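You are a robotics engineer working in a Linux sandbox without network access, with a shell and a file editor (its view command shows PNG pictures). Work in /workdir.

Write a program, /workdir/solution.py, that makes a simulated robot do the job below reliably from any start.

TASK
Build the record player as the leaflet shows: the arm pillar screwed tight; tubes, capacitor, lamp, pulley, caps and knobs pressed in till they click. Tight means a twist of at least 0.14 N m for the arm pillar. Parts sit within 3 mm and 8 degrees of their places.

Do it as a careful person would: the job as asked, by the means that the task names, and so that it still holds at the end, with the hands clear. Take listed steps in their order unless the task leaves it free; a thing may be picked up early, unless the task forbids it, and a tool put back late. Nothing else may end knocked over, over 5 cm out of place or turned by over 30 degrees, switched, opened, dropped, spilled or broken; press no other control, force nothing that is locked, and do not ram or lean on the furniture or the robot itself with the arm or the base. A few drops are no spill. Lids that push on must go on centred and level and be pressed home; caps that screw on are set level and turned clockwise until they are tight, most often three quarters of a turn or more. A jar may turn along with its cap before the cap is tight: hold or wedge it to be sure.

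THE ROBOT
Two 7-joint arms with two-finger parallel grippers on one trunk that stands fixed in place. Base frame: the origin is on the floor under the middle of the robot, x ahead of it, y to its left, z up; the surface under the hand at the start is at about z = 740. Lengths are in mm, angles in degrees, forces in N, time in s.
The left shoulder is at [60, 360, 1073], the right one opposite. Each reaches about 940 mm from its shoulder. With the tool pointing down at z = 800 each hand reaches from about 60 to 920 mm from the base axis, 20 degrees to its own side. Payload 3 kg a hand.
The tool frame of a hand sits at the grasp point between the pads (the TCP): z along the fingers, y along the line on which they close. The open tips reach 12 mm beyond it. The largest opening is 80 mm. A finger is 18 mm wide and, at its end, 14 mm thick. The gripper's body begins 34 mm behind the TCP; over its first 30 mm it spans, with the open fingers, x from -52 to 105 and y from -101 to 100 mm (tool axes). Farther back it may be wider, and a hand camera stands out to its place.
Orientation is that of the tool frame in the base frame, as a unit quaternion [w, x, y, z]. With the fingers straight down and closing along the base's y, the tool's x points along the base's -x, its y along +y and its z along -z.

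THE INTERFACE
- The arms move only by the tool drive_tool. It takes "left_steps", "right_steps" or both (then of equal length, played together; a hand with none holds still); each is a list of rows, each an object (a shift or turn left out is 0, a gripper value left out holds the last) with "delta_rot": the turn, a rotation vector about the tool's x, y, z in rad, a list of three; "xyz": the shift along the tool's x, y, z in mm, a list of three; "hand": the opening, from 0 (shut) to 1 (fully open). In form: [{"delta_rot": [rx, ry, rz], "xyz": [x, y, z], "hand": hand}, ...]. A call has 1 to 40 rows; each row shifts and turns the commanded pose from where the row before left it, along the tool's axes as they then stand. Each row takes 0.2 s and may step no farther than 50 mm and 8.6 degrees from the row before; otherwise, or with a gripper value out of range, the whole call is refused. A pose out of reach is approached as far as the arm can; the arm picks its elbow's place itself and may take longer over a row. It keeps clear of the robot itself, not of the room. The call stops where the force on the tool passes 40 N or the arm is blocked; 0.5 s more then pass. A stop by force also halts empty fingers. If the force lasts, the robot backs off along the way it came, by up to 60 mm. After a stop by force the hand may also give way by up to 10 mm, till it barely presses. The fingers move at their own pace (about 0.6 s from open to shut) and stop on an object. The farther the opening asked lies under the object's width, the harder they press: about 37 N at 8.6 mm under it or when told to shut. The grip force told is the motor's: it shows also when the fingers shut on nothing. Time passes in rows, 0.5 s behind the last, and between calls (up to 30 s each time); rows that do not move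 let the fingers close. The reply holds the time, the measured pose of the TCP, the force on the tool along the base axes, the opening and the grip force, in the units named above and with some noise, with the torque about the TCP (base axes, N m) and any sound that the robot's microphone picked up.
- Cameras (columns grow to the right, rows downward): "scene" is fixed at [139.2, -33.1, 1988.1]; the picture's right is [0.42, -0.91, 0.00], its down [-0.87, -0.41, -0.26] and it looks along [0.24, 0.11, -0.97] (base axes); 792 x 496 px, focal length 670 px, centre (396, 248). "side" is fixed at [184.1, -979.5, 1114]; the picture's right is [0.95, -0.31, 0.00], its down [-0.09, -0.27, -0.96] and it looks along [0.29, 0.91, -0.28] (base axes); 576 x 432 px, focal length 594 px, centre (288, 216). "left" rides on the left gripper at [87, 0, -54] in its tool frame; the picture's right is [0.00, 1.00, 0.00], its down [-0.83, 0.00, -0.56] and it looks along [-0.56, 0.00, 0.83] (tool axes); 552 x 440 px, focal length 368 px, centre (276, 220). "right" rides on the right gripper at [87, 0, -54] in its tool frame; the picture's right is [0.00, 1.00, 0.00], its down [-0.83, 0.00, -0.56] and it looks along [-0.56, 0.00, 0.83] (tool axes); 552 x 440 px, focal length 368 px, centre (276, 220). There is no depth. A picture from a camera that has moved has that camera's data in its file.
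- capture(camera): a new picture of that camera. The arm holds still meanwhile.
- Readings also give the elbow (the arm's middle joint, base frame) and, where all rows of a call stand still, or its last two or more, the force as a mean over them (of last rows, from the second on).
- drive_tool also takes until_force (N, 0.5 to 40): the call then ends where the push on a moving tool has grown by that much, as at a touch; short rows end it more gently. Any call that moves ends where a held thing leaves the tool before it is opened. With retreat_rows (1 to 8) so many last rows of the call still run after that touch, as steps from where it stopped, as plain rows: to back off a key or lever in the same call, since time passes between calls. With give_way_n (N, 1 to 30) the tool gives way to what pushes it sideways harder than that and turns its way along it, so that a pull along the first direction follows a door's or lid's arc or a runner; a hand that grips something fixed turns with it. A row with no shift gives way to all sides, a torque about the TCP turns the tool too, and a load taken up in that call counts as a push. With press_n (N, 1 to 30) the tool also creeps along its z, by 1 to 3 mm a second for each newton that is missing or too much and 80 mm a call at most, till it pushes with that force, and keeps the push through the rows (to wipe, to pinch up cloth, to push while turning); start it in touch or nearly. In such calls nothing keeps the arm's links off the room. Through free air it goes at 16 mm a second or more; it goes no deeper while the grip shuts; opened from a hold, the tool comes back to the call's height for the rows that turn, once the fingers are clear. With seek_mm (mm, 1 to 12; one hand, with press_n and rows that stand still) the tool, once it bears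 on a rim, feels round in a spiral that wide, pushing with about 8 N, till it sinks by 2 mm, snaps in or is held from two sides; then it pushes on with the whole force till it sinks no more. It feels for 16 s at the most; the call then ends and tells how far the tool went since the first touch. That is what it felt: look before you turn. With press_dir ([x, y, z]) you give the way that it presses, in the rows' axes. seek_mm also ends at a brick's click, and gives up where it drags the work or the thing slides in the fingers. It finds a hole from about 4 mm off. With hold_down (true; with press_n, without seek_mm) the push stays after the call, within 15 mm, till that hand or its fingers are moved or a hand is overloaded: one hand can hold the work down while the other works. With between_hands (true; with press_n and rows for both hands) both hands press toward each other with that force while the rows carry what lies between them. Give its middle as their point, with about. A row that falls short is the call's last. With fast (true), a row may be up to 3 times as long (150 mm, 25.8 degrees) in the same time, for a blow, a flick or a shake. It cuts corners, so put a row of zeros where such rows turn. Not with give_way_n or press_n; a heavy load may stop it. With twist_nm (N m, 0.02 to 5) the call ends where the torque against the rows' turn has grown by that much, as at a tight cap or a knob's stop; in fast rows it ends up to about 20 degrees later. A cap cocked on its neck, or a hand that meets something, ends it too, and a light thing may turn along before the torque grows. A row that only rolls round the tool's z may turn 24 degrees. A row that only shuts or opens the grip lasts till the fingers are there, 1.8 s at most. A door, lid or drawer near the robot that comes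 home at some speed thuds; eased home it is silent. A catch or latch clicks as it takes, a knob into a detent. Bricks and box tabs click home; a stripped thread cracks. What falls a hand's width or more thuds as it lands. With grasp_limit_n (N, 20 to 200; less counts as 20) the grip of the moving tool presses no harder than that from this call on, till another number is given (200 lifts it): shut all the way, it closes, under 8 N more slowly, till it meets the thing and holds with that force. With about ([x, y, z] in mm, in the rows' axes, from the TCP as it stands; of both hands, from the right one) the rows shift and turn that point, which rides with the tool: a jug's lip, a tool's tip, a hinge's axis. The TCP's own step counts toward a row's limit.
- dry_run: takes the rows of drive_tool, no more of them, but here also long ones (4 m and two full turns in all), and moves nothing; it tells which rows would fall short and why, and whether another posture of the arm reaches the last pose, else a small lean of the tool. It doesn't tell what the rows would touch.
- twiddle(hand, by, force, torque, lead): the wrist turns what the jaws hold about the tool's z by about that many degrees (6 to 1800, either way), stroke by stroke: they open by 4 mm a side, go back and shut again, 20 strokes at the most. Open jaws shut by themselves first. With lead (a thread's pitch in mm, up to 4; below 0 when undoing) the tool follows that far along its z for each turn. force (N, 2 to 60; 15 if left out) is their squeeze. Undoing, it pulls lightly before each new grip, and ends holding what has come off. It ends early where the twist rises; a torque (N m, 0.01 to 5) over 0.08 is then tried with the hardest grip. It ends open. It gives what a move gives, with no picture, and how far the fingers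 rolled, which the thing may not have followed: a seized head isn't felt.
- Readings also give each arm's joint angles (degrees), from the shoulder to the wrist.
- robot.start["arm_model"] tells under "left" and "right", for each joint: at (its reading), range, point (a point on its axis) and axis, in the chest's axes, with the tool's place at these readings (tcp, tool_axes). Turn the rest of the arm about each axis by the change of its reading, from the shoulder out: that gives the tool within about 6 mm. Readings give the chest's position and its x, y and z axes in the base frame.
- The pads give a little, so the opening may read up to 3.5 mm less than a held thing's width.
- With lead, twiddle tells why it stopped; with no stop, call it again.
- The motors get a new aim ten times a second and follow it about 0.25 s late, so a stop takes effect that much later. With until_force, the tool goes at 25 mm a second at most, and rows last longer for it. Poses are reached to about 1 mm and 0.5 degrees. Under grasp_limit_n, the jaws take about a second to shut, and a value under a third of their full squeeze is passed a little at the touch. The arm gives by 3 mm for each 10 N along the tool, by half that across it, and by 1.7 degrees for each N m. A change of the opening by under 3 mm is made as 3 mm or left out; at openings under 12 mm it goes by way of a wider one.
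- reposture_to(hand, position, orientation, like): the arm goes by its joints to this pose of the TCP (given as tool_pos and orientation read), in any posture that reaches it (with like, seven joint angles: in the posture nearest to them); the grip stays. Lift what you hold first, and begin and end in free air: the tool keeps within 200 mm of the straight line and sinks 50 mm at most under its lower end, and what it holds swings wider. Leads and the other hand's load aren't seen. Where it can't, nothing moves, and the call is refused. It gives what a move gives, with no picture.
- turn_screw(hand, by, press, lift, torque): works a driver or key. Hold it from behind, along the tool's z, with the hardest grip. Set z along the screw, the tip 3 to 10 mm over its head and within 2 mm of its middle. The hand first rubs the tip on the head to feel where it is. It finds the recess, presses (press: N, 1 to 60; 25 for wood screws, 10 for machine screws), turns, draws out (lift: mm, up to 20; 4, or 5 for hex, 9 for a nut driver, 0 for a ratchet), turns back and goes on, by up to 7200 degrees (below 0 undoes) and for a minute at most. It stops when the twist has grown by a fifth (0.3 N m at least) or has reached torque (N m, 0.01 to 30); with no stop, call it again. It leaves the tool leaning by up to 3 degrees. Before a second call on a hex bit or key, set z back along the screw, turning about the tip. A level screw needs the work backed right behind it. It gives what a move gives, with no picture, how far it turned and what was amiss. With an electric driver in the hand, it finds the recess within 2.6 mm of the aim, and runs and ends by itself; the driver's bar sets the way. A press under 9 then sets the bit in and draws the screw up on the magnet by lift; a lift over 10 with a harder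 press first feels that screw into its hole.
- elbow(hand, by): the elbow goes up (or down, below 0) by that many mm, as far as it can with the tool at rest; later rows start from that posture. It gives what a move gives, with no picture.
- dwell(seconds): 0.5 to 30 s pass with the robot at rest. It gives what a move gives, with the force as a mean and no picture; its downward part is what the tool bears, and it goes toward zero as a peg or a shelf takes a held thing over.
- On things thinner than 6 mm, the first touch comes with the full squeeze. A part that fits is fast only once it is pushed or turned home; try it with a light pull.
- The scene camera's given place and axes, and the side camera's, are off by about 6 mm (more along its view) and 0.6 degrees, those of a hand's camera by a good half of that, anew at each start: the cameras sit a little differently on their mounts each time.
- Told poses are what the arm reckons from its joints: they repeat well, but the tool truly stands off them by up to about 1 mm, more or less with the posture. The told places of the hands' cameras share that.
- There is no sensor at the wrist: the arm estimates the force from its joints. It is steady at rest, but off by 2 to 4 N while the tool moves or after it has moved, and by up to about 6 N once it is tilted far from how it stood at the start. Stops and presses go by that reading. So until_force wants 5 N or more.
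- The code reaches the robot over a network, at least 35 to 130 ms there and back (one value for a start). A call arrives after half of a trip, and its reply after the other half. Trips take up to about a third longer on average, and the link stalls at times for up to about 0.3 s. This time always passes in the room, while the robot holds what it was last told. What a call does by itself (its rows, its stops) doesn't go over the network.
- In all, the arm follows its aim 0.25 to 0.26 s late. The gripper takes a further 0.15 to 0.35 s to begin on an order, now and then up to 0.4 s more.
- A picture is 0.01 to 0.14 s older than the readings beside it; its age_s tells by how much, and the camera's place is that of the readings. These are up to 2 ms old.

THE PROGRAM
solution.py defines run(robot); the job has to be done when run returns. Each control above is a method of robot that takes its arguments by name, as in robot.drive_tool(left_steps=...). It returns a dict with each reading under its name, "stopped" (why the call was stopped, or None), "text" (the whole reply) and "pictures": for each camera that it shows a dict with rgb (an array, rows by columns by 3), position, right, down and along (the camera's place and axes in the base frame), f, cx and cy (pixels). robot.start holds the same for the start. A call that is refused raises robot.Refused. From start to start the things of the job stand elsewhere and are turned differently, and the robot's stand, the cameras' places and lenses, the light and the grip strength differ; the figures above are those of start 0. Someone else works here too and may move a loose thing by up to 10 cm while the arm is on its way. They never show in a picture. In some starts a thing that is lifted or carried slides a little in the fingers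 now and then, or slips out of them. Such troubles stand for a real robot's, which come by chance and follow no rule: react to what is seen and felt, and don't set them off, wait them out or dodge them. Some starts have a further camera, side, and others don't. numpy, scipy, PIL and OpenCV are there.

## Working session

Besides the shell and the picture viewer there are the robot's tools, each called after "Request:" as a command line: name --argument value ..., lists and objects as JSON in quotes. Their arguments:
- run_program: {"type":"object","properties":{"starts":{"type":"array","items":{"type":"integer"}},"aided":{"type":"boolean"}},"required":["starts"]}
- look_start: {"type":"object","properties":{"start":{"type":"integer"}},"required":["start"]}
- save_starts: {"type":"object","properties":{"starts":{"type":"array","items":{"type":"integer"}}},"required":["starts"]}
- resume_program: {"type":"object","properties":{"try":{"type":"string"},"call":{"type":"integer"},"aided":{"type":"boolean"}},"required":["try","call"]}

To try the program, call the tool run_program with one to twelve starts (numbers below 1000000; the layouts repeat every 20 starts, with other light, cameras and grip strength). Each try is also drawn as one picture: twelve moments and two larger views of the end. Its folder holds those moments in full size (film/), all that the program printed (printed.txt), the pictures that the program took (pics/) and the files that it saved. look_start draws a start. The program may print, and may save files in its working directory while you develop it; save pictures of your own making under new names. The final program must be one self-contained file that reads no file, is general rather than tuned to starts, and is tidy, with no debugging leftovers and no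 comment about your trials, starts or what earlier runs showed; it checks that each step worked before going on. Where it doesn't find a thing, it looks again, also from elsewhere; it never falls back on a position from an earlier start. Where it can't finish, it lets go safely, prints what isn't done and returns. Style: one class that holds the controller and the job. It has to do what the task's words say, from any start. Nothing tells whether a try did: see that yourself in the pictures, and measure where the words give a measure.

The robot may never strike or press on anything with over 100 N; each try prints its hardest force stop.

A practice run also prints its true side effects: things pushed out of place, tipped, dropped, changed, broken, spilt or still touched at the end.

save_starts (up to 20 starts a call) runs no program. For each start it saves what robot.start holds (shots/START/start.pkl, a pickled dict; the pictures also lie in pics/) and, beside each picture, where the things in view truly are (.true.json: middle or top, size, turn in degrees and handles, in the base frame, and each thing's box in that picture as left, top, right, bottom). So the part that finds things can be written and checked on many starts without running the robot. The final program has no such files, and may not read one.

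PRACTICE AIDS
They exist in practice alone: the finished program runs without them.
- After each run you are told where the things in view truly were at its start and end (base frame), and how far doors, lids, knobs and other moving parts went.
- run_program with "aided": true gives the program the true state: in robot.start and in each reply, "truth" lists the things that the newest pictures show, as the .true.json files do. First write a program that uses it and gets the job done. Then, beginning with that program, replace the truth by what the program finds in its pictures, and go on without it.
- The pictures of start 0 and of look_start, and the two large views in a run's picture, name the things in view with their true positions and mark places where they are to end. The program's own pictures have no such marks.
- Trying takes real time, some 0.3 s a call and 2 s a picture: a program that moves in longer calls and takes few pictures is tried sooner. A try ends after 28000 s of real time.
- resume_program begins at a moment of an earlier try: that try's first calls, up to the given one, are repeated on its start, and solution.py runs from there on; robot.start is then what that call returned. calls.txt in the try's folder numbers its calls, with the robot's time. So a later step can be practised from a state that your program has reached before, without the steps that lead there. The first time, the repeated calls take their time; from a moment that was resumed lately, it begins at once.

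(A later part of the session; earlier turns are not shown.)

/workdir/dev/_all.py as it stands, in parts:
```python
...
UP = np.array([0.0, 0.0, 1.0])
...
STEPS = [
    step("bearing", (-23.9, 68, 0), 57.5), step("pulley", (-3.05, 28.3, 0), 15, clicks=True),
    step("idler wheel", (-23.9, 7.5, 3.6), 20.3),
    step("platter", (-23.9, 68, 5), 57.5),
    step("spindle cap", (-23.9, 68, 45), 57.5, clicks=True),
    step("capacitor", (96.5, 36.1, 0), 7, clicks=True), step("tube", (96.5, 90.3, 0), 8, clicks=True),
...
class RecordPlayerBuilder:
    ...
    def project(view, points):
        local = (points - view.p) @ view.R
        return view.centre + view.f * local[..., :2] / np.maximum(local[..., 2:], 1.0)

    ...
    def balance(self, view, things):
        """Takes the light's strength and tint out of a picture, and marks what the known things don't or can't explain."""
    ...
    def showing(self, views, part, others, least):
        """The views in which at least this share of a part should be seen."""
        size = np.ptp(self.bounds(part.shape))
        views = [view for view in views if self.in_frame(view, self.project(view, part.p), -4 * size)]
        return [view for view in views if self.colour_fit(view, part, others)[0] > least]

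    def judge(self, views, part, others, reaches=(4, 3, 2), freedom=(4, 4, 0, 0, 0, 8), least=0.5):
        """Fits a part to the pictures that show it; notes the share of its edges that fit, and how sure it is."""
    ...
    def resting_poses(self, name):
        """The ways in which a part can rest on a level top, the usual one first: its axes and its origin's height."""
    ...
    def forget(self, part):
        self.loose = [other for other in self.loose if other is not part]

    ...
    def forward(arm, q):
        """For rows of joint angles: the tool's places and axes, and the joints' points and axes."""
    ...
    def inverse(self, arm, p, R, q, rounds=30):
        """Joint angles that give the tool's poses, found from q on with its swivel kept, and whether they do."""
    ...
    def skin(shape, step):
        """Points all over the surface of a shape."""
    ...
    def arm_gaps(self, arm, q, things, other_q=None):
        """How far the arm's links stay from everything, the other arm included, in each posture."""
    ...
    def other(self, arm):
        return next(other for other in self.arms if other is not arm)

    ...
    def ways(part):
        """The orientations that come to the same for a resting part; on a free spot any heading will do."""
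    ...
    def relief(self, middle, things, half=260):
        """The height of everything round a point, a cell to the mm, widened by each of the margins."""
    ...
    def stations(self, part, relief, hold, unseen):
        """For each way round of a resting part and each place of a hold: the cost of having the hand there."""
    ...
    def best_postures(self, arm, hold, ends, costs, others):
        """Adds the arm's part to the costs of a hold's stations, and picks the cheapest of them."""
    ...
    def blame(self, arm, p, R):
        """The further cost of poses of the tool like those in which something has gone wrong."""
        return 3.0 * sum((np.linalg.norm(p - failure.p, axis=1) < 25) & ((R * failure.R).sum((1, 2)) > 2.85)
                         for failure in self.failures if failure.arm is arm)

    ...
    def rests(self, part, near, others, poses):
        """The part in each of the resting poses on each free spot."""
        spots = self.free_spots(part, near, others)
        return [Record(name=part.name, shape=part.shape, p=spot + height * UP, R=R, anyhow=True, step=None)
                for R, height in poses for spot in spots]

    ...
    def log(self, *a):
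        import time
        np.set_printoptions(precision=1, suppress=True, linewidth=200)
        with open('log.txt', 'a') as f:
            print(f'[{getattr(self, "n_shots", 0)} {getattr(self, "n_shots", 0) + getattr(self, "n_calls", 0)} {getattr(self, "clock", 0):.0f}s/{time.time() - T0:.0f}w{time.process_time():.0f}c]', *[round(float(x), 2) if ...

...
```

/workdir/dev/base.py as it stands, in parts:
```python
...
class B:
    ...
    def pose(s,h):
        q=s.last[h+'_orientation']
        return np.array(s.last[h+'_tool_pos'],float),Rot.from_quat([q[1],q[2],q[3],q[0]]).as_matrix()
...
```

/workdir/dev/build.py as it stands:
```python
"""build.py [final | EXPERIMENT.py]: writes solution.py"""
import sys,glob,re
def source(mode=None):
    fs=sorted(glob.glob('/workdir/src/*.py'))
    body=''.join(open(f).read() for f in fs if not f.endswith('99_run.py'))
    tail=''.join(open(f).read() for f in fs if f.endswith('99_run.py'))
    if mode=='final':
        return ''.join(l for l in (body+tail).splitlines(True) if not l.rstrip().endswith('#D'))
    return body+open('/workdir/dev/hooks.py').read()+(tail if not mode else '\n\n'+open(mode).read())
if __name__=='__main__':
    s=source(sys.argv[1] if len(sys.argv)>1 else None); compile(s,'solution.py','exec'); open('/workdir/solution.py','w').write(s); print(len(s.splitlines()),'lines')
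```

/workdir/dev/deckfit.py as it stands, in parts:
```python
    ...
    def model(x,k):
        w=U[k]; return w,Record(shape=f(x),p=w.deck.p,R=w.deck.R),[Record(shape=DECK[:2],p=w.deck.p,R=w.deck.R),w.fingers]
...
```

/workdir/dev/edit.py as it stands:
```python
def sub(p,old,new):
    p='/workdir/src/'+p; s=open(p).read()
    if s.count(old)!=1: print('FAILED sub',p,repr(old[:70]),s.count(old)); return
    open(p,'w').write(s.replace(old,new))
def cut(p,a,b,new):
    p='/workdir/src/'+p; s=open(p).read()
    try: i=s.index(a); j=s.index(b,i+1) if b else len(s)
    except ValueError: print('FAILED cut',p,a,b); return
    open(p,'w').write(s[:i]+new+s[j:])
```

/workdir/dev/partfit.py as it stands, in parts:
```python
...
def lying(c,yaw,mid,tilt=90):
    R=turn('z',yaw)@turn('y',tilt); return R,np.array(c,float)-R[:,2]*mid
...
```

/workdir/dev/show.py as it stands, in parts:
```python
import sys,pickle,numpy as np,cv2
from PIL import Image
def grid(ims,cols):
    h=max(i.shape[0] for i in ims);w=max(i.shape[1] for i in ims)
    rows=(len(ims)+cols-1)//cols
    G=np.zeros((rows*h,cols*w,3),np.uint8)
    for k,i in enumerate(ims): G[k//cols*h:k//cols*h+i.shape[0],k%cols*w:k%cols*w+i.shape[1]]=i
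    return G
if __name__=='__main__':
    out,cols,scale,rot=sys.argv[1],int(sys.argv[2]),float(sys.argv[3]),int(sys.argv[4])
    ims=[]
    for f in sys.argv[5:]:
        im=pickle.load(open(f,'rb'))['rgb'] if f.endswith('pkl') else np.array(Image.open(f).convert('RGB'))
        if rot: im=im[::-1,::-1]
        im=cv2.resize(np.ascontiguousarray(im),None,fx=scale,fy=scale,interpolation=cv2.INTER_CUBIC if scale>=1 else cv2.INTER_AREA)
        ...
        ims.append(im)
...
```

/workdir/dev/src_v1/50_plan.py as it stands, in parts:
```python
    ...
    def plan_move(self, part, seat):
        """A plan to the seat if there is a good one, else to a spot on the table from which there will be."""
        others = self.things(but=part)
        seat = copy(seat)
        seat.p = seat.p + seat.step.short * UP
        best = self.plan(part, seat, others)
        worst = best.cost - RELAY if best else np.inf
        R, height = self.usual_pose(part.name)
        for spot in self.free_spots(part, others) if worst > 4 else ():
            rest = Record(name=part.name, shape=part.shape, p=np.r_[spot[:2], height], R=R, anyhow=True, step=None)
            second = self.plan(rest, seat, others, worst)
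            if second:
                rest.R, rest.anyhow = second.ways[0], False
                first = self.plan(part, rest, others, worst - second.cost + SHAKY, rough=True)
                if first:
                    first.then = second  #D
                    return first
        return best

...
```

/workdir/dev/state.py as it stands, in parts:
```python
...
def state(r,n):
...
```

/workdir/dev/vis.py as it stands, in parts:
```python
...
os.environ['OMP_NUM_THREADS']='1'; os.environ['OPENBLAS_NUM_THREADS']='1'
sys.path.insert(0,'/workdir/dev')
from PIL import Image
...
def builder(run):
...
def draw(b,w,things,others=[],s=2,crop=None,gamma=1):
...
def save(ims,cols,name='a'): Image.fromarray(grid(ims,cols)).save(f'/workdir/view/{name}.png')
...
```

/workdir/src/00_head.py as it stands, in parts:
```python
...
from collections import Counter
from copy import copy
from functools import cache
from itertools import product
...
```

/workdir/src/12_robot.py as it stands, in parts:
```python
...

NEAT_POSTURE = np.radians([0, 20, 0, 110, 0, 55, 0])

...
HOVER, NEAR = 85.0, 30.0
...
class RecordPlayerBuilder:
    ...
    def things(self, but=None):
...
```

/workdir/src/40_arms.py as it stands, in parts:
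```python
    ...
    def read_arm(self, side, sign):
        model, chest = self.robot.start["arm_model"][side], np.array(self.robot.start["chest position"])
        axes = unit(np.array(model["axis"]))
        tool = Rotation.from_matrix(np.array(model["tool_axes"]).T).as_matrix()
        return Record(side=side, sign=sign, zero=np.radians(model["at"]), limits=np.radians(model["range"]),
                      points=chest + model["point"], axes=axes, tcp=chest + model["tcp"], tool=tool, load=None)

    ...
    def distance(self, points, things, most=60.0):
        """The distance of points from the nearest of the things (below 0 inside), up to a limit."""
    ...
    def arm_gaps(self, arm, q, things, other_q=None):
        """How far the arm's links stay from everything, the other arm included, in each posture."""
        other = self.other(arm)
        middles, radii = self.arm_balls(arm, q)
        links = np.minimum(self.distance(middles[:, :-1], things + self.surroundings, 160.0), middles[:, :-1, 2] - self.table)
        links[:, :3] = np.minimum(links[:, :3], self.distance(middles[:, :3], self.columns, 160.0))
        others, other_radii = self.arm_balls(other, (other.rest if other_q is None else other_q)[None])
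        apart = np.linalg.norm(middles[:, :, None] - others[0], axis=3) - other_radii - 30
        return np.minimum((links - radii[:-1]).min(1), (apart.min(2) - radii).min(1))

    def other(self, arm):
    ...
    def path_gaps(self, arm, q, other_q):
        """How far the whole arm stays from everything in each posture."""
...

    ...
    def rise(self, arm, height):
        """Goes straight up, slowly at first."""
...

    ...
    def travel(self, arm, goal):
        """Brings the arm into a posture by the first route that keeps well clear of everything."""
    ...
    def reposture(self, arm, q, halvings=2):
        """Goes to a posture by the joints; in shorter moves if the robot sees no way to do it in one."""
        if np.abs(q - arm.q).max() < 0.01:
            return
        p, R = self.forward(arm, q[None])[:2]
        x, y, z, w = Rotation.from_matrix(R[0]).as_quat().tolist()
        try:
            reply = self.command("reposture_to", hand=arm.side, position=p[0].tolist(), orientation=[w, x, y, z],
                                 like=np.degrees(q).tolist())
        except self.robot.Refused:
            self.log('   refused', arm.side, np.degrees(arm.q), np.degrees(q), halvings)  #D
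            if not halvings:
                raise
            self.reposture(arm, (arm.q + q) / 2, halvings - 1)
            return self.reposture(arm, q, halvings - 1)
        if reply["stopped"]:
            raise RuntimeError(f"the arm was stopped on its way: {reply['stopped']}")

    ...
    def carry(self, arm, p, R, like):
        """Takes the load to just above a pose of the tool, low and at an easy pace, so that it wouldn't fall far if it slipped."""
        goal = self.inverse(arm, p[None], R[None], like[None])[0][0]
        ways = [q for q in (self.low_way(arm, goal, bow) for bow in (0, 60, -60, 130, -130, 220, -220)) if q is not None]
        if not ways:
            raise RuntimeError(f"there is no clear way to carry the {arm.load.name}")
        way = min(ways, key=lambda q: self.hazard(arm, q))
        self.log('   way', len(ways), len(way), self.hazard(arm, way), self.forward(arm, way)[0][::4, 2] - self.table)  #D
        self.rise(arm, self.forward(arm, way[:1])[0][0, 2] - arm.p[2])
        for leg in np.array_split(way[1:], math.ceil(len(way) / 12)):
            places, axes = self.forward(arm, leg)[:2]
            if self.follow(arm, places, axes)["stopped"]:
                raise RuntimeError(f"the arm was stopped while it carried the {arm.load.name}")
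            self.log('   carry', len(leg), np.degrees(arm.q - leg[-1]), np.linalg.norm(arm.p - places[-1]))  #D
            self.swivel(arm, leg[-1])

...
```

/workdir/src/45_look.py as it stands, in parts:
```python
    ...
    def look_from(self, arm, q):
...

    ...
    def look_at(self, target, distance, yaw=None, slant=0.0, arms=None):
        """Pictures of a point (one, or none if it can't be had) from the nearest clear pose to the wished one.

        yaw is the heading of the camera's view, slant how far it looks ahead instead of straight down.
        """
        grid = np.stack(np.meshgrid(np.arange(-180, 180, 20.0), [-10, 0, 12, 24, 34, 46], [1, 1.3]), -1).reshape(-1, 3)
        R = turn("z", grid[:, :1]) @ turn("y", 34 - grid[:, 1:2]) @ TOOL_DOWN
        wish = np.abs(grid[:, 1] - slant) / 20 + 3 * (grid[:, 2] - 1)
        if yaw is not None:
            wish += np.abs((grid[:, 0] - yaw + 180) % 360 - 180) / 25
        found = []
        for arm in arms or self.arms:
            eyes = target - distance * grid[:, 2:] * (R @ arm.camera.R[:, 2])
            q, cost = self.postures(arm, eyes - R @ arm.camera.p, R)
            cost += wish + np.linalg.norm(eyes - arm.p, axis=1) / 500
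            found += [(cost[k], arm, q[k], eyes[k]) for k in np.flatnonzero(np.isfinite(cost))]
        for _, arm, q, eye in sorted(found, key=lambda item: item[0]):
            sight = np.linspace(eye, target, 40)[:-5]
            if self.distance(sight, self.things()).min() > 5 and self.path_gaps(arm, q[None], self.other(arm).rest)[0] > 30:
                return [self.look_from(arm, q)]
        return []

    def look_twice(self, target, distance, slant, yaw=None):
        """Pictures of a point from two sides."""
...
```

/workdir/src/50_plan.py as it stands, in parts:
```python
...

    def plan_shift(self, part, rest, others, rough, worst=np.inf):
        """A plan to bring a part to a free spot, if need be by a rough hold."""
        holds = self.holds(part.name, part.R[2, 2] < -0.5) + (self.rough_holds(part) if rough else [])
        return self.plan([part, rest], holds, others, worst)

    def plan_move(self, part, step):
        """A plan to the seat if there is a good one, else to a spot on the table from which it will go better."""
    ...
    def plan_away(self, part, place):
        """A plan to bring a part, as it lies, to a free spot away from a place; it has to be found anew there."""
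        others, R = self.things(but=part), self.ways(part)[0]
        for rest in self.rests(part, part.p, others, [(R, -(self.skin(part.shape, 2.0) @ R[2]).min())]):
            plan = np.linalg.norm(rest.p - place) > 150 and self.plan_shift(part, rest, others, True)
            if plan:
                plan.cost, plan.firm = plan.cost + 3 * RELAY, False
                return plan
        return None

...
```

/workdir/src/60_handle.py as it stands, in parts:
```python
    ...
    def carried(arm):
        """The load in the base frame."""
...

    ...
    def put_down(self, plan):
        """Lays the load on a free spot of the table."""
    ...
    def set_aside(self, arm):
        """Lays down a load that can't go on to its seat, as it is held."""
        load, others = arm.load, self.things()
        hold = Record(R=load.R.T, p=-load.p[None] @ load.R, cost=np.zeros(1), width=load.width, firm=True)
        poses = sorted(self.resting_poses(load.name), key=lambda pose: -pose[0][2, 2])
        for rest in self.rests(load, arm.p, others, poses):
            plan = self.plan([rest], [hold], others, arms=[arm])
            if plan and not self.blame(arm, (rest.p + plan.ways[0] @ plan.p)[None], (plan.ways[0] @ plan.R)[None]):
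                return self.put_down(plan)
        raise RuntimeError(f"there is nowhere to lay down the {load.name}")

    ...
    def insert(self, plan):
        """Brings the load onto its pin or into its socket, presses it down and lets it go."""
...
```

```bash
cd /workdir; cat > dev/t.py <<'E'
from vis import *
b=builder('runs/026_start207')
L,Rr=b.arms
bad=[('l',[71.9,48.4,0,80,0,51.5,71.9]),('l',[71.9,48.4,0,80,0,51.5,-108]),('r',[72.3,50.3,0,68.1,-41.1,84.3,-54.9]),('r',[71.8,55.8,0,57.4,-4.8,75.7,-26.6]),('l',[71.5,40.8,0,85.4,-7.3,45.5,-143.8])]
ok=[('l',[71.2,41.3,-10.7,86.9,5.6,53.3,-1.7]),('l',[69.5,46.7,.2,81.5,-1.6,52.1,-35]),('l',[70,44.9,-3.4,83.3,.9,52.6,-23.9]),('r',[65.7,46.2,2.5,74,-34.9,83.8,-44.2]),('r',[64.4,48.5,3.4,68.2,-4.1,75.2,-19.7]),('r',[97.7,40.1,-35.3,94,-8.4,55.7,102.2]),('l',[61.8,39.2,4,86.1,-11.7,49.9,-128.4])]
def show(s,q):
    a=L if s=='l' else Rr; o=b.other(a); q=np.radians([q])
    p,R,P,A=b.forward(a,q); po,Ro,Po,Ao=b.forward(o,o.rest[None])
    chain=lambda P,p:np.vstack([np.linspace(x,y,20) for x,y in zip([P[0]-[0,0,330],P[1],P[3],P[4],P[6]],[P[1],P[3],P[4],P[6],p])])
    d=np.linalg.norm(chain(P[0],p[0])[:,None]-chain(Po[0],po[0]),axis=2); i,j=np.unravel_index(d.argmin(),d.shape)
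    m=[1,a.sign,1]
    print(s,'elbow',(P[0,3]*m).round(),'wrist',(P[0,4]*m).round(),'j7',(P[0,6]*m).round(),'tcp',(p[0]*m).round(),'min',d.min().round(),i/20,j/20,'gap',b.arm_gaps(a,q,[]).round())
for s,q in bad: show(s,q)
print()
for s,q in ok: show(s,q)
print(np.degrees(L.rest), b.forward(L,L.rest[None])[2].round())
E
python dev/t.py; cat runs/026_start207/calls.txt | tail -3 | cut -c1-300
```

```text
l elbow [ 150.   83. 1221.] wrist [ 260. -251. 1047.] j7 [ 287. -335.  940.] tcp [ 287. -335.  840.] min 224.0 3.4 0.75 gap [60.]
l elbow [ 150.   83. 1221.] wrist [ 260. -251. 1047.] j7 [ 287. -335.  940.] tcp [ 287. -335.  840.] min 224.0 3.4 0.75 gap [60.]
r elbow [ 150.   78. 1212.] wrist [ 265. -281. 1101.] j7 [ 341. -310.  990.] tcp [ 396. -265.  919.] min 221.0 2.95 0.95 gap [57.]
r elbow [ 156.   68. 1183.] wrist [ 276. -299. 1107.] j7 [ 305. -363.  988.] tcp [ 308. -346.  890.] min 227.0 3.1 0.95 gap [34.]
l elbow [ 145.  105. 1258.] wrist [ 259. -235. 1098.] j7 [ 293. -332. 1005.] tcp [ 307. -343.  907.] min 229.0 3.45 0.9 gap [60.]

l elbow [ 161.  110. 1257.] wrist [ 340. -197. 1089.] j7 [ 388. -269.  981.] tcp [ 391. -266.  881.] min 325.0 2.95 0.95 gap [60.]
l elbow [ 160.   91. 1230.] wrist [ 282. -239. 1057.] j7 [ 313. -321.  950.] tcp [ 315. -320.  850.] min 251.0 3.35 0.8 gap [60.]
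l elbow [ 161.   97. 1239.] wrist [ 302. -226. 1067.] j7 [ 339. -305.  958.] tcp [ 341. -302.  859.] min 276.0 3.25 0.85 gap [60.]
r elbow [ 174.   99. 1232.] wrist [ 314. -248. 1111.] j7 [ 379. -270.  991.] tcp [ 417. -220.  913.] min 280.0 2.95 0.95 gap [60.]
r elbow [ 181.   95. 1221.] wrist [ 328. -256. 1122.] j7 [ 354. -314. 1000.] tcp [ 348. -295.  902.] min 280.0 2.95 4.95 gap [48.]
r elbow [  73.  101. 1271.] wrist [ 258. -205. 1110.] j7 [ 331. -264. 1007.] tcp [ 373. -240.  920.] min 254.0 2.95 0.95 gap [60.]
l elbow [ 179.  125. 1266.] wrist [ 327. -205. 1112.] j7 [ 368. -293. 1013.] tcp [ 382. -296.  914.] min 308.0 3.3 0.95 gap [60.]
[-24.37 -37.91   0.01 124.58  -4.2  102.41 -24.93] [[[  60.  360. 1073.]
  [  60.  360. 1073.]
  [-117.  280. 1322.]
  [ -58.  307. 1373.]
  [ 287.  463. 1478.]
  [ 287.  463. 1478.]
  [ 347.  500. 1358.]]]
2016 3733.7 s capture
2017 3734.5 s reposture_to
2018 3737.0 s reposture_to
```

```bash
cd /workdir; cp -r src dev/src_v3; cat > dev/t.py <<'E'
import sys; sys.path.insert(0,'/workdir/dev')
from edit import *
sub('40_arms.py','''tcp=chest + model["tcp"], tool=tool, load=None)''','''tcp=chest + model["tcp"], tool=tool, load=None, refused=[])''')
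sub('40_arms.py','''        """How far the arm's links stay from everything, the other arm included, in each posture."""''',
'''        """How far the arm's links stay from everything, from the other arm and from where the robot won't go, in each posture."""''')
sub('40_arms.py','''        return np.minimum((links - radii[:-1]).min(1), (apart.min(2) - radii).min(1))
''','''        across = np.linalg.norm((middles[:, :3] - other.points[0])[..., :2], axis=2) - SHOULDER_ROOM
        shunned = [500 * (np.abs(q - posture)[:, :4].max(1, keepdims=True) - 0.1) for posture in arm.refused]
        return np.hstack([links - radii[:-1], apart.min(2) - radii, across] + shunned).min(1)
''')
sub('12_robot.py','''NEAT_POSTURE =''','''# How far the robot keeps a wrist from the upright through the other shoulder.
SHOULDER_ROOM = 245.0

NEAT_POSTURE =''')
sub('40_arms.py','''            if not halvings:
                raise
''','''            if not halvings:
                arm.refused.append(q)
                raise
''')
sub('45_look.py','''            if self.distance(sight, self.things()).min() > 5 and self.path_gaps(arm, q[None], self.other(arm).rest)[0] > 30:
                return [self.look_from(arm, q)]
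        return []
''','''            if self.distance(sight, self.things()).min() > 5 and self.path_gaps(arm, q[None], self.other(arm).rest)[0] > 30:
                with suppress(self.robot.Refused):
                    return [self.look_from(arm, q)]
        return []
''')
sub('00_head.py','from copy import copy\n','from contextlib import suppress\nfrom copy import copy\n')
sub('40_arms.py','''        if not ways:
            raise RuntimeError(f"there is no clear way to carry the {arm.load.name}")
''','''        if not ways:
            self.log('   high carry')  #D
            self.rise(arm, max(HOVER, self.table + 150 - arm.p[2]) if arm.p[2] < self.table + 250 else 0)
            return self.travel(arm, like)
''')
cut('60_handle.py','''        """Lays down a load that can't go on''','''        raise RuntimeError(f"there is nowhere to lay''','''        """Lays down a load that can't go on to its seat; from just above the table if the fingers are in the way."""
        load, others, R = arm.load, self.things(), self.ways(self.carried(arm))[0]
        poses = sorted(self.resting_poses(load.name), key=lambda pose: -pose[0][2, 2]) + [self.lying(load, R)]
        for lift in (0, 3, 10):
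            hold = Record(R=load.R.T, p=-load.p[None] @ load.R, cost=np.zeros(1), width=load.width, firm=not lift)
            for rest in self.rests(load, arm.p, others, [(R, height + lift) for R, height in poses]):
                plan = self.plan([rest], [hold], others, arms=[arm])
                if plan and not self.blame(arm, (rest.p + plan.ways[0] @ plan.p)[None], (plan.ways[0] @ plan.R)[None]):
                    return self.put_down(plan)
''')
E
python dev/t.py; grep -n "TROUBLE\|DROP\|GAVE" runs/026_start200/log.txt runs/026_start208/log.txt | cut -c1-200 | head -70
```

```text
runs/026_start200/log.txt:64:[46 263 416s/519w100c] DROP idler wheel [-58.  322.5 -36.3]
runs/026_start200/log.txt:65:[46 265 418s/520w100c] TROUBLE idler wheel dropped the idler wheel 
runs/026_start200/log.txt:75:[52 301 470s/552w107c] TROUBLE idler wheel there is no clear way to carry the idler wheel 
runs/026_start200/log.txt:76:[52 303 473s/557w109c] TROUBLE idler wheel there is nowhere to lay down the idler wheel 
runs/026_start200/log.txt:77:[52 303 473s/560w110c] TROUBLE idler wheel there is nowhere to lay down the idler wheel 
runs/026_start200/log.txt:78:[52 303 473s/563w112c] TROUBLE idler wheel there is nowhere to lay down the idler wheel 
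runs/026_start200/log.txt:79:[52 303 473s/565w114c] TROUBLE idler wheel there is nowhere to lay down the idler wheel 
runs/026_start200/log.txt:80:[52 303 473s/565w114c] GAVE UP idler wheel the idler wheel won't go into its place
runs/026_start200/log.txt:81:[52 303 473s/568w115c] TROUBLE platter there is nowhere to lay down the idler wheel 
runs/026_start200/log.txt:82:[52 303 473s/570w117c] TROUBLE platter there is nowhere to lay down the idler wheel 
runs/026_start200/log.txt:83:[52 303 473s/572w119c] TROUBLE platter there is nowhere to lay down the idler wheel 
runs/026_start200/log.txt:84:[52 303 473s/575w120c] TROUBLE platter there is nowhere to lay down the idler wheel 
runs/026_start200/log.txt:85:[52 303 473s/575w120c] GAVE UP platter the platter won't go into its place
runs/026_start200/log.txt:86:[52 303 473s/579w122c] TROUBLE spindle cap there is nowhere to lay down the idler wheel 
runs/026_start200/log.txt:87:[52 303 473s/583w124c] TROUBLE spindle cap there is nowhere to lay down the idler wheel 
runs/026_start200/log.txt:88:[52 303 473s/585w126c] TROUBLE spindle cap there is nowhere to lay down the idler wheel 
runs/026_start200/log.txt:89:[52 303 473s/588w128c] TROUBLE spindle cap there is nowhere to lay down the idler wheel 
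runs/026_start200/log.txt:90:[52 303 473s/588w128c] GAVE UP spindle cap the spindle cap won't go into its place
runs/026_start200/log.txt:91:[52 303 473s/591w129c] TROUBLE capacitor there is nowhere to lay down the idler wheel 
runs/026_start200/log.txt:92:[52 303 473s/593w131c] TROUBLE capacitor there is nowhere to lay down the idler wheel 
runs/026_start200/log.txt:93:[52 303 473s/596w133c] TROUBLE capacitor there is nowhere to lay down the idler wheel 
runs/026_start200/log.txt:94:[52 303 473s/600w135c] TROUBLE capacitor there is nowhere to lay down the idler wheel 
runs/026_start200/log.txt:95:[52 303 473s/600w135c] GAVE UP capacitor the capacitor won't go into its place
runs/026_start208/log.txt:33:[40 162 269s/385w98c] DROP bearing [-13.6 125.7  64. ]
runs/026_start208/log.txt:34:[40 164 272s/386w98c] TROUBLE bearing dropped the bearing 
runs/026_start208/log.txt:63:[52 259 425s/513w121c] DROP pulley [-21.1 256.1 -12.8]
runs/026_start208/log.txt:64:[52 261 427s/514w121c] TROUBLE pulley dropped the pulley 
runs/026_start208/log.txt:90:[62 352 567s/608w132c] DROP idler wheel [-107.  247.  -38.]
runs/026_start208/log.txt:91:[62 354 570s/609w132c] TROUBLE idler wheel dropped the idler wheel 
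runs/026_start208/log.txt:118:[74 444 710s/697w144c] DROP platter [  9.  127.1  96.6]
runs/026_start208/log.txt:119:[74 446 712s/698w144c] TROUBLE platter dropped the platter 
runs/026_start208/log.txt:139:[118 622 1083s/1121w319c] GAVE UP platter the platter isn't to be found
runs/026_start208/log.txt:152:[121 663 1169s/1202w323c] TROUBLE spindle cap the spindle cap stands on the rim of its seat 
runs/026_start208/log.txt:153:[121 665 1172s/1207w324c] TROUBLE spindle cap there is nowhere to lay down the spindle cap 
runs/026_start208/log.txt:154:[121 665 1172s/1208w326c] TROUBLE spindle cap there is nowhere to lay down the spindle cap 
runs/026_start208/log.txt:155:[121 665 1172s/1210w327c] TROUBLE spindle cap there is nowhere to lay down the spindle cap 
runs/026_start208/log.txt:156:[121 665 1172s/1212w329c] TROUBLE spindle cap there is nowhere to lay down the spindle cap 
runs/026_start208/log.txt:157:[121 665 1172s/1212w329c] GAVE UP spindle cap the spindle cap won't go into its place
runs/026_start208/log.txt:158:[121 665 1172s/1213w330c] TROUBLE capacitor there is nowhere to lay down the spindle cap 
runs/026_start208/log.txt:159:[121 665 1172s/1215w332c] TROUBLE capacitor there is nowhere to lay down the spindle cap 
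runs/026_start208/log.txt:160:[121 665 1172s/1216w333c] TROUBLE capacitor there is nowhere to lay down the spindle cap 
runs/026_start208/log.txt:161:[121 665 1172s/1217w335c] TROUBLE capacitor there is nowhere to lay down the spindle cap 
runs/026_start208/log.txt:162:[121 665 1172s/1217w335c] GAVE UP capacitor the capacitor won't go into its place
runs/026_start208/log.txt:163:[121 665 1172s/1219w336c] TROUBLE tube there is nowhere to lay down the spindle cap 
runs/026_start208/log.txt:164:[121 665 1172s/1221w338c] TROUBLE tube there is nowhere to lay down the spindle cap 
runs/026_start208/log.txt:165:[121 665 1172s/1222w339c] TROUBLE tube there is nowhere to lay down the spindle cap 
runs/026_start208/log.txt:166:[121 665 1172s/1224w341c] TROUBLE tube there is nowhere to lay down the spindle cap 
runs/026_start208/log.txt:167:[121 665 1172s/1224w341c] GAVE UP tube the tube won't go into its place
```

```bash
cd /workdir; cat > dev/t.py <<'E'
import sys; sys.path.insert(0,'/workdir/dev')
from edit import *
sub('60_handle.py','''        load, others, R = arm.load, self.things(), self.ways(self.carried(arm))[0]
        poses = sorted(self.resting_poses(load.name), key=lambda pose: -pose[0][2, 2]) + [self.lying(load, R)]
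''','''        load, others = arm.load, self.things()
        poses = sorted(self.resting_poses(load.name), key=lambda pose: -pose[0][2, 2]) + [self.same_pose(self.carried(arm))]
''')
sub('50_plan.py','''    def plan_shift(''','''    def same_pose(self, part):
        """A part's axes as they are, and the height of its origin when it touches a level top like that."""
        R = self.ways(part)[0]
        return R, -(self.skin(part.shape, 2.0) @ R[2]).min()

    def plan_shift(''')
sub('50_plan.py','''        others, R = self.things(but=part), self.ways(part)[0]
        for rest in self.rests(part, part.p, others, [(R, -(self.skin(part.shape, 2.0) @ R[2]).min())]):''','''        others = self.things(but=part)
        for rest in self.rests(part, part.p, others, [self.same_pose(part)]):''')
E
python dev/t.py; cat > dev/t.py <<'E'
from state import *
b,w=state('runs/026_start208',121); arm=w.arm
print(arm.load and arm.load.name, w.tag)
arm.load.width=31
b.put_down=lambda pl: print('plan',pl.firm,pl.ends[-1].p-b.table*UP,pl.cost,pl.p, np.degrees(np.arctan2(pl.R[2,0],-pl.R[2,2])))
t=time.time(); b.set_aside(arm); print(time.time()-t)
b,w=state('runs/026_start200',52); arm=w.arm
part=[p for p in b.loose if p.name=='idler wheel'][0]; pl=b.plan_move(part,STEPS[2])
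p,R=part.p+pl.ways[0]@pl.p-0.6*UP, pl.ways[0]@pl.R
arm.q=b.inverse(arm,p[None],R[None],arm.q[None])[0][0]; arm.p,arm.R=p,R; arm.width=40
arm.load=Record(name=part.name,shape=part.shape,p=(part.p-p)@R,R=pl.R.T,width=40); b.forget(part)
b.put_down=lambda pl: print('plan',pl.firm,pl.ends[-1].p-b.table*UP,pl.cost,pl.p, np.degrees(np.arctan2(pl.R[2,0],-pl.R[2,2])))
t=time.time(); b.set_aside(arm); print(time.time()-t)
E
python dev/t.py; sed -n 118,152p runs/026_start208/log.txt | cut -c1-220
```

```text
spindle cap insert_advance
[74 444 710s/697w144c] DROP platter [  9.  127.1  96.6]
[74 446 712s/698w144c] TROUBLE platter dropped the platter 
[75 449 715s/700w144c]    truth platter [  2.4 140.   33.8] tilt 21 yaw -95.0
[78 461 730s/708w145c] deck 0.8 0.8 [ 0.3 -0.9  0. ] 0.02
[78 461 730s/727w161c] stock 4 missing ['platter']
[80 474 769s/743w162c] refuted tube [381.7 414.3 757.5] 0.4 0.64
[80 474 769s/790w198c] found tube [400.3 371.3 796.6] [-0.5  0.6 -0.6] 0.43 [-193.8  391.9  -28.6] False
[80 474 769s/790w198c] stock 2 missing ['platter']
[82 481 807s/860w240c] found tube [381.9 414.2 757.5] [-1.  -0.2 -0.1] 0.48 [-228.6  407.6  -47.2] False
[82 481 807s/860w240c] stock 2 missing ['platter']
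[84 489 847s/878w240c] refuted pivot cap [ 497.9 -444.6  740.2] 0.34 0.59
[84 489 847s/901w258c] found pivot cap [ 493.3 -449.7  750.8] [0.4 0.9 0. ] 0.45 [ -77.5 -442.1  -51.4] 0.13
[84 489 847s/901w258c] stock 2 missing ['platter']
[90 513 899s/942w267c] found pivot cap [ 497.9 -444.8  740.2] [0. 0. 1.] 0.74 [ -76.7 -444.9  -53.5] 1.2
[90 513 899s/942w267c] stock 6 missing ['platter']
[94 529 936s/982w283c] inspect platter 0.1 0.2 h 53.42 aside 0.23 askew 0.78 38
[116 609 1040s/1052w289c] refuted tube [381.9 414.2 757.5] 0.31 0.49
[116 609 1040s/1090w310c] found tube [846.2   3.  757.5] [ 0.   1.  -0.1] 0.34 [272.   39.4 -47.2] False
[116 609 1040s/1090w310c] stock 22 missing ['platter']
[118 622 1083s/1121w319c] found tube [887.1 -39.3 757.5] [-0.   1.  -0.1] 0.48 [311.   -3.  -47.2] False
[118 622 1083s/1121w319c] stock 2 missing ['platter']
[118 622 1083s/1121w319c] GAVE UP platter the platter isn't to be found
[118 622 1083s/1128w322c] PLAN spindle cap right 1.65 pitch 5.0 [ 0.  0. 16.] 31.8 [8. 8.] seat
[119 628 1104s/1138w322c] recheck spindle cap 0.79 0.88 [-0.7  0.2  0.2] 0.0 1
[120 631 1111s/1142w322c] recheck spindle cap 0.86 0.94 [-0.  -0.1 -0.1] -0.0 1
[120 643 1125s/1148w322c] at grasp [ 0.9 -0.2  0. ] [-0.  -0.2  0.2]
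[120 644 1126s/1149w322c] grip 30.7 31.8 [-0.6 -0.6  0.8]
[120 644 1126s/1150w323c]    way 5 28 13.05 [ 35.1  59.9  71.2  89.1 119.3 121.4 153.5]
[120 646 1131s/1154w323c]    carry 9 [ 3.8  0.  -6.5  0.   6.9 -0.2 -2.8] 0.3
[120 647 1134s/1157w323c]    carry 9 [  9.1   0.6 -12.6   0.   11.    0.1  -5.3] 0.81
[120 648 1136s/1160w323c]    carry 9 [ 18.7   2.  -21.4  -0.2  15.    0.6  -9.4] 0.8
[121 653 1141s/1165w323c] seat 0.62 [0.  0.2 0. ]
[121 662 1152s/1179w323c]     down 6.5 True [ 1.   0.4 17.8] F [ 0.5 -1.7  5.1] w 30.7
[121 663 1169s/1202w323c]     press 12 [ 1.7 -4.5 15.3] F [-1.2 -0.5  8.5] w 30.7 the right tool went since the first touch: [0.9, -4.8, -2.5]
[121 663 1169s/1202w323c] TROUBLE spindle cap the spindle cap stands on the rim of its seat Traceback (most recent call last):
  File "/workdir/dev/t.py", line 6, in <module>
    t=time.time(); b.set_aside(arm); print(time.time()-t)
                   ~~~~~~~~~~~^^^^^
  File "/workdir/dev/_all.py", line 1710, in set_aside
    raise RuntimeError(f"there is nowhere to lay down the {load.name}")
RuntimeError: there is nowhere to lay down the spindle cap
```

```bash
cd /workdir; cat > dev/t.py <<'E'
from state import *
r='runs/026_start208'
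b,w=state(r,79)
tube=[p for p in b.loose if p.name=='tube' and abs(p.p[1]-414)<5][0]; others=b.things(but=tube)
W=load(b,r,list(range(19,35))+list(range(79,83))+list(range(95,117)))
ims=[]
for v in W:
    b.balance(v,b.things())
    if b.showing([v],tube,others,0.5):
        s=b.judge([v],copy(tube),others)
        print(v.n,v.arm.side,round(np.linalg.norm(v.p-tube.p)),b.project(v,tube.p).round(),round(s.sure,2),np.round(s.terms,2),(s.p-tube.p).round(1))
        ims.append(draw(b,v,[tube],others,2,crop=260))
save(ims,5)
b,w=state(r,121); arm=w.arm; load_=arm.load; load_.width=31
others=b.things(); print(load_.p, load_.R.round(2))
hold = Record(R=load_.R.T, p=-load_.p[None] @ load_.R, cost=np.zeros(1), width=31, firm=True)
for rest in b.rests(load_,arm.p,others,b.resting_poses(load_.name)[:1]):
    rel=b.relief(rest.p,others+b.columns); c=b.stations(rest,rel,hold,0)
    print(rest.p,c.min(), b.best_postures(arm,hold,[rest],[c],others) if np.isfinite(c).any() else None)
E
python dev/t.py
```

```text
21 left 274 [169. 187.] 0.38 [0.57 0.82 0.54 1.  ] [0.4 0.1 0. ]
22 left 306 [492. 187.] 0.37 [0.54 0.82 0.56 1.  ] [-0.3  0.8  0. ]
79 left 570 [209. 406.] 0.4 [0.64 0.81 0.47 1.  ] [-0.5  0.6  0. ]
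81 left 239 [308. 227.] 0.53 [0.65 0.87 0.74 1.  ] [-0.2 -0.4  0. ]
82 left 233 [294. 186.] 0.47 [0.62 0.85 0.7  1.  ] [ 0.3 -0.   0. ]
97 left 242 [290. 117.] 0.35 [0.48 0.8  0.65 1.  ] [-0.7 -0.6  0. ]
98 left 350 [388. 357.] 0.31 [0.57 0.8  0.37 1.  ] [-0.5  1.   0. ]
[-2.2   0.   15.92] [[-1.    0.    0.09]
 [ 0.    1.    0.  ]
 [-0.09  0.   -1.  ]]
[674.66 300.   740.16] 0.0 None
[674.68 400.   740.16] 0.0 None
[454.68 440.03 740.16] 0.0 None
[554.69 480.02 740.16] 0.0 None
[654.69 500.   740.16] 0.0 None
```

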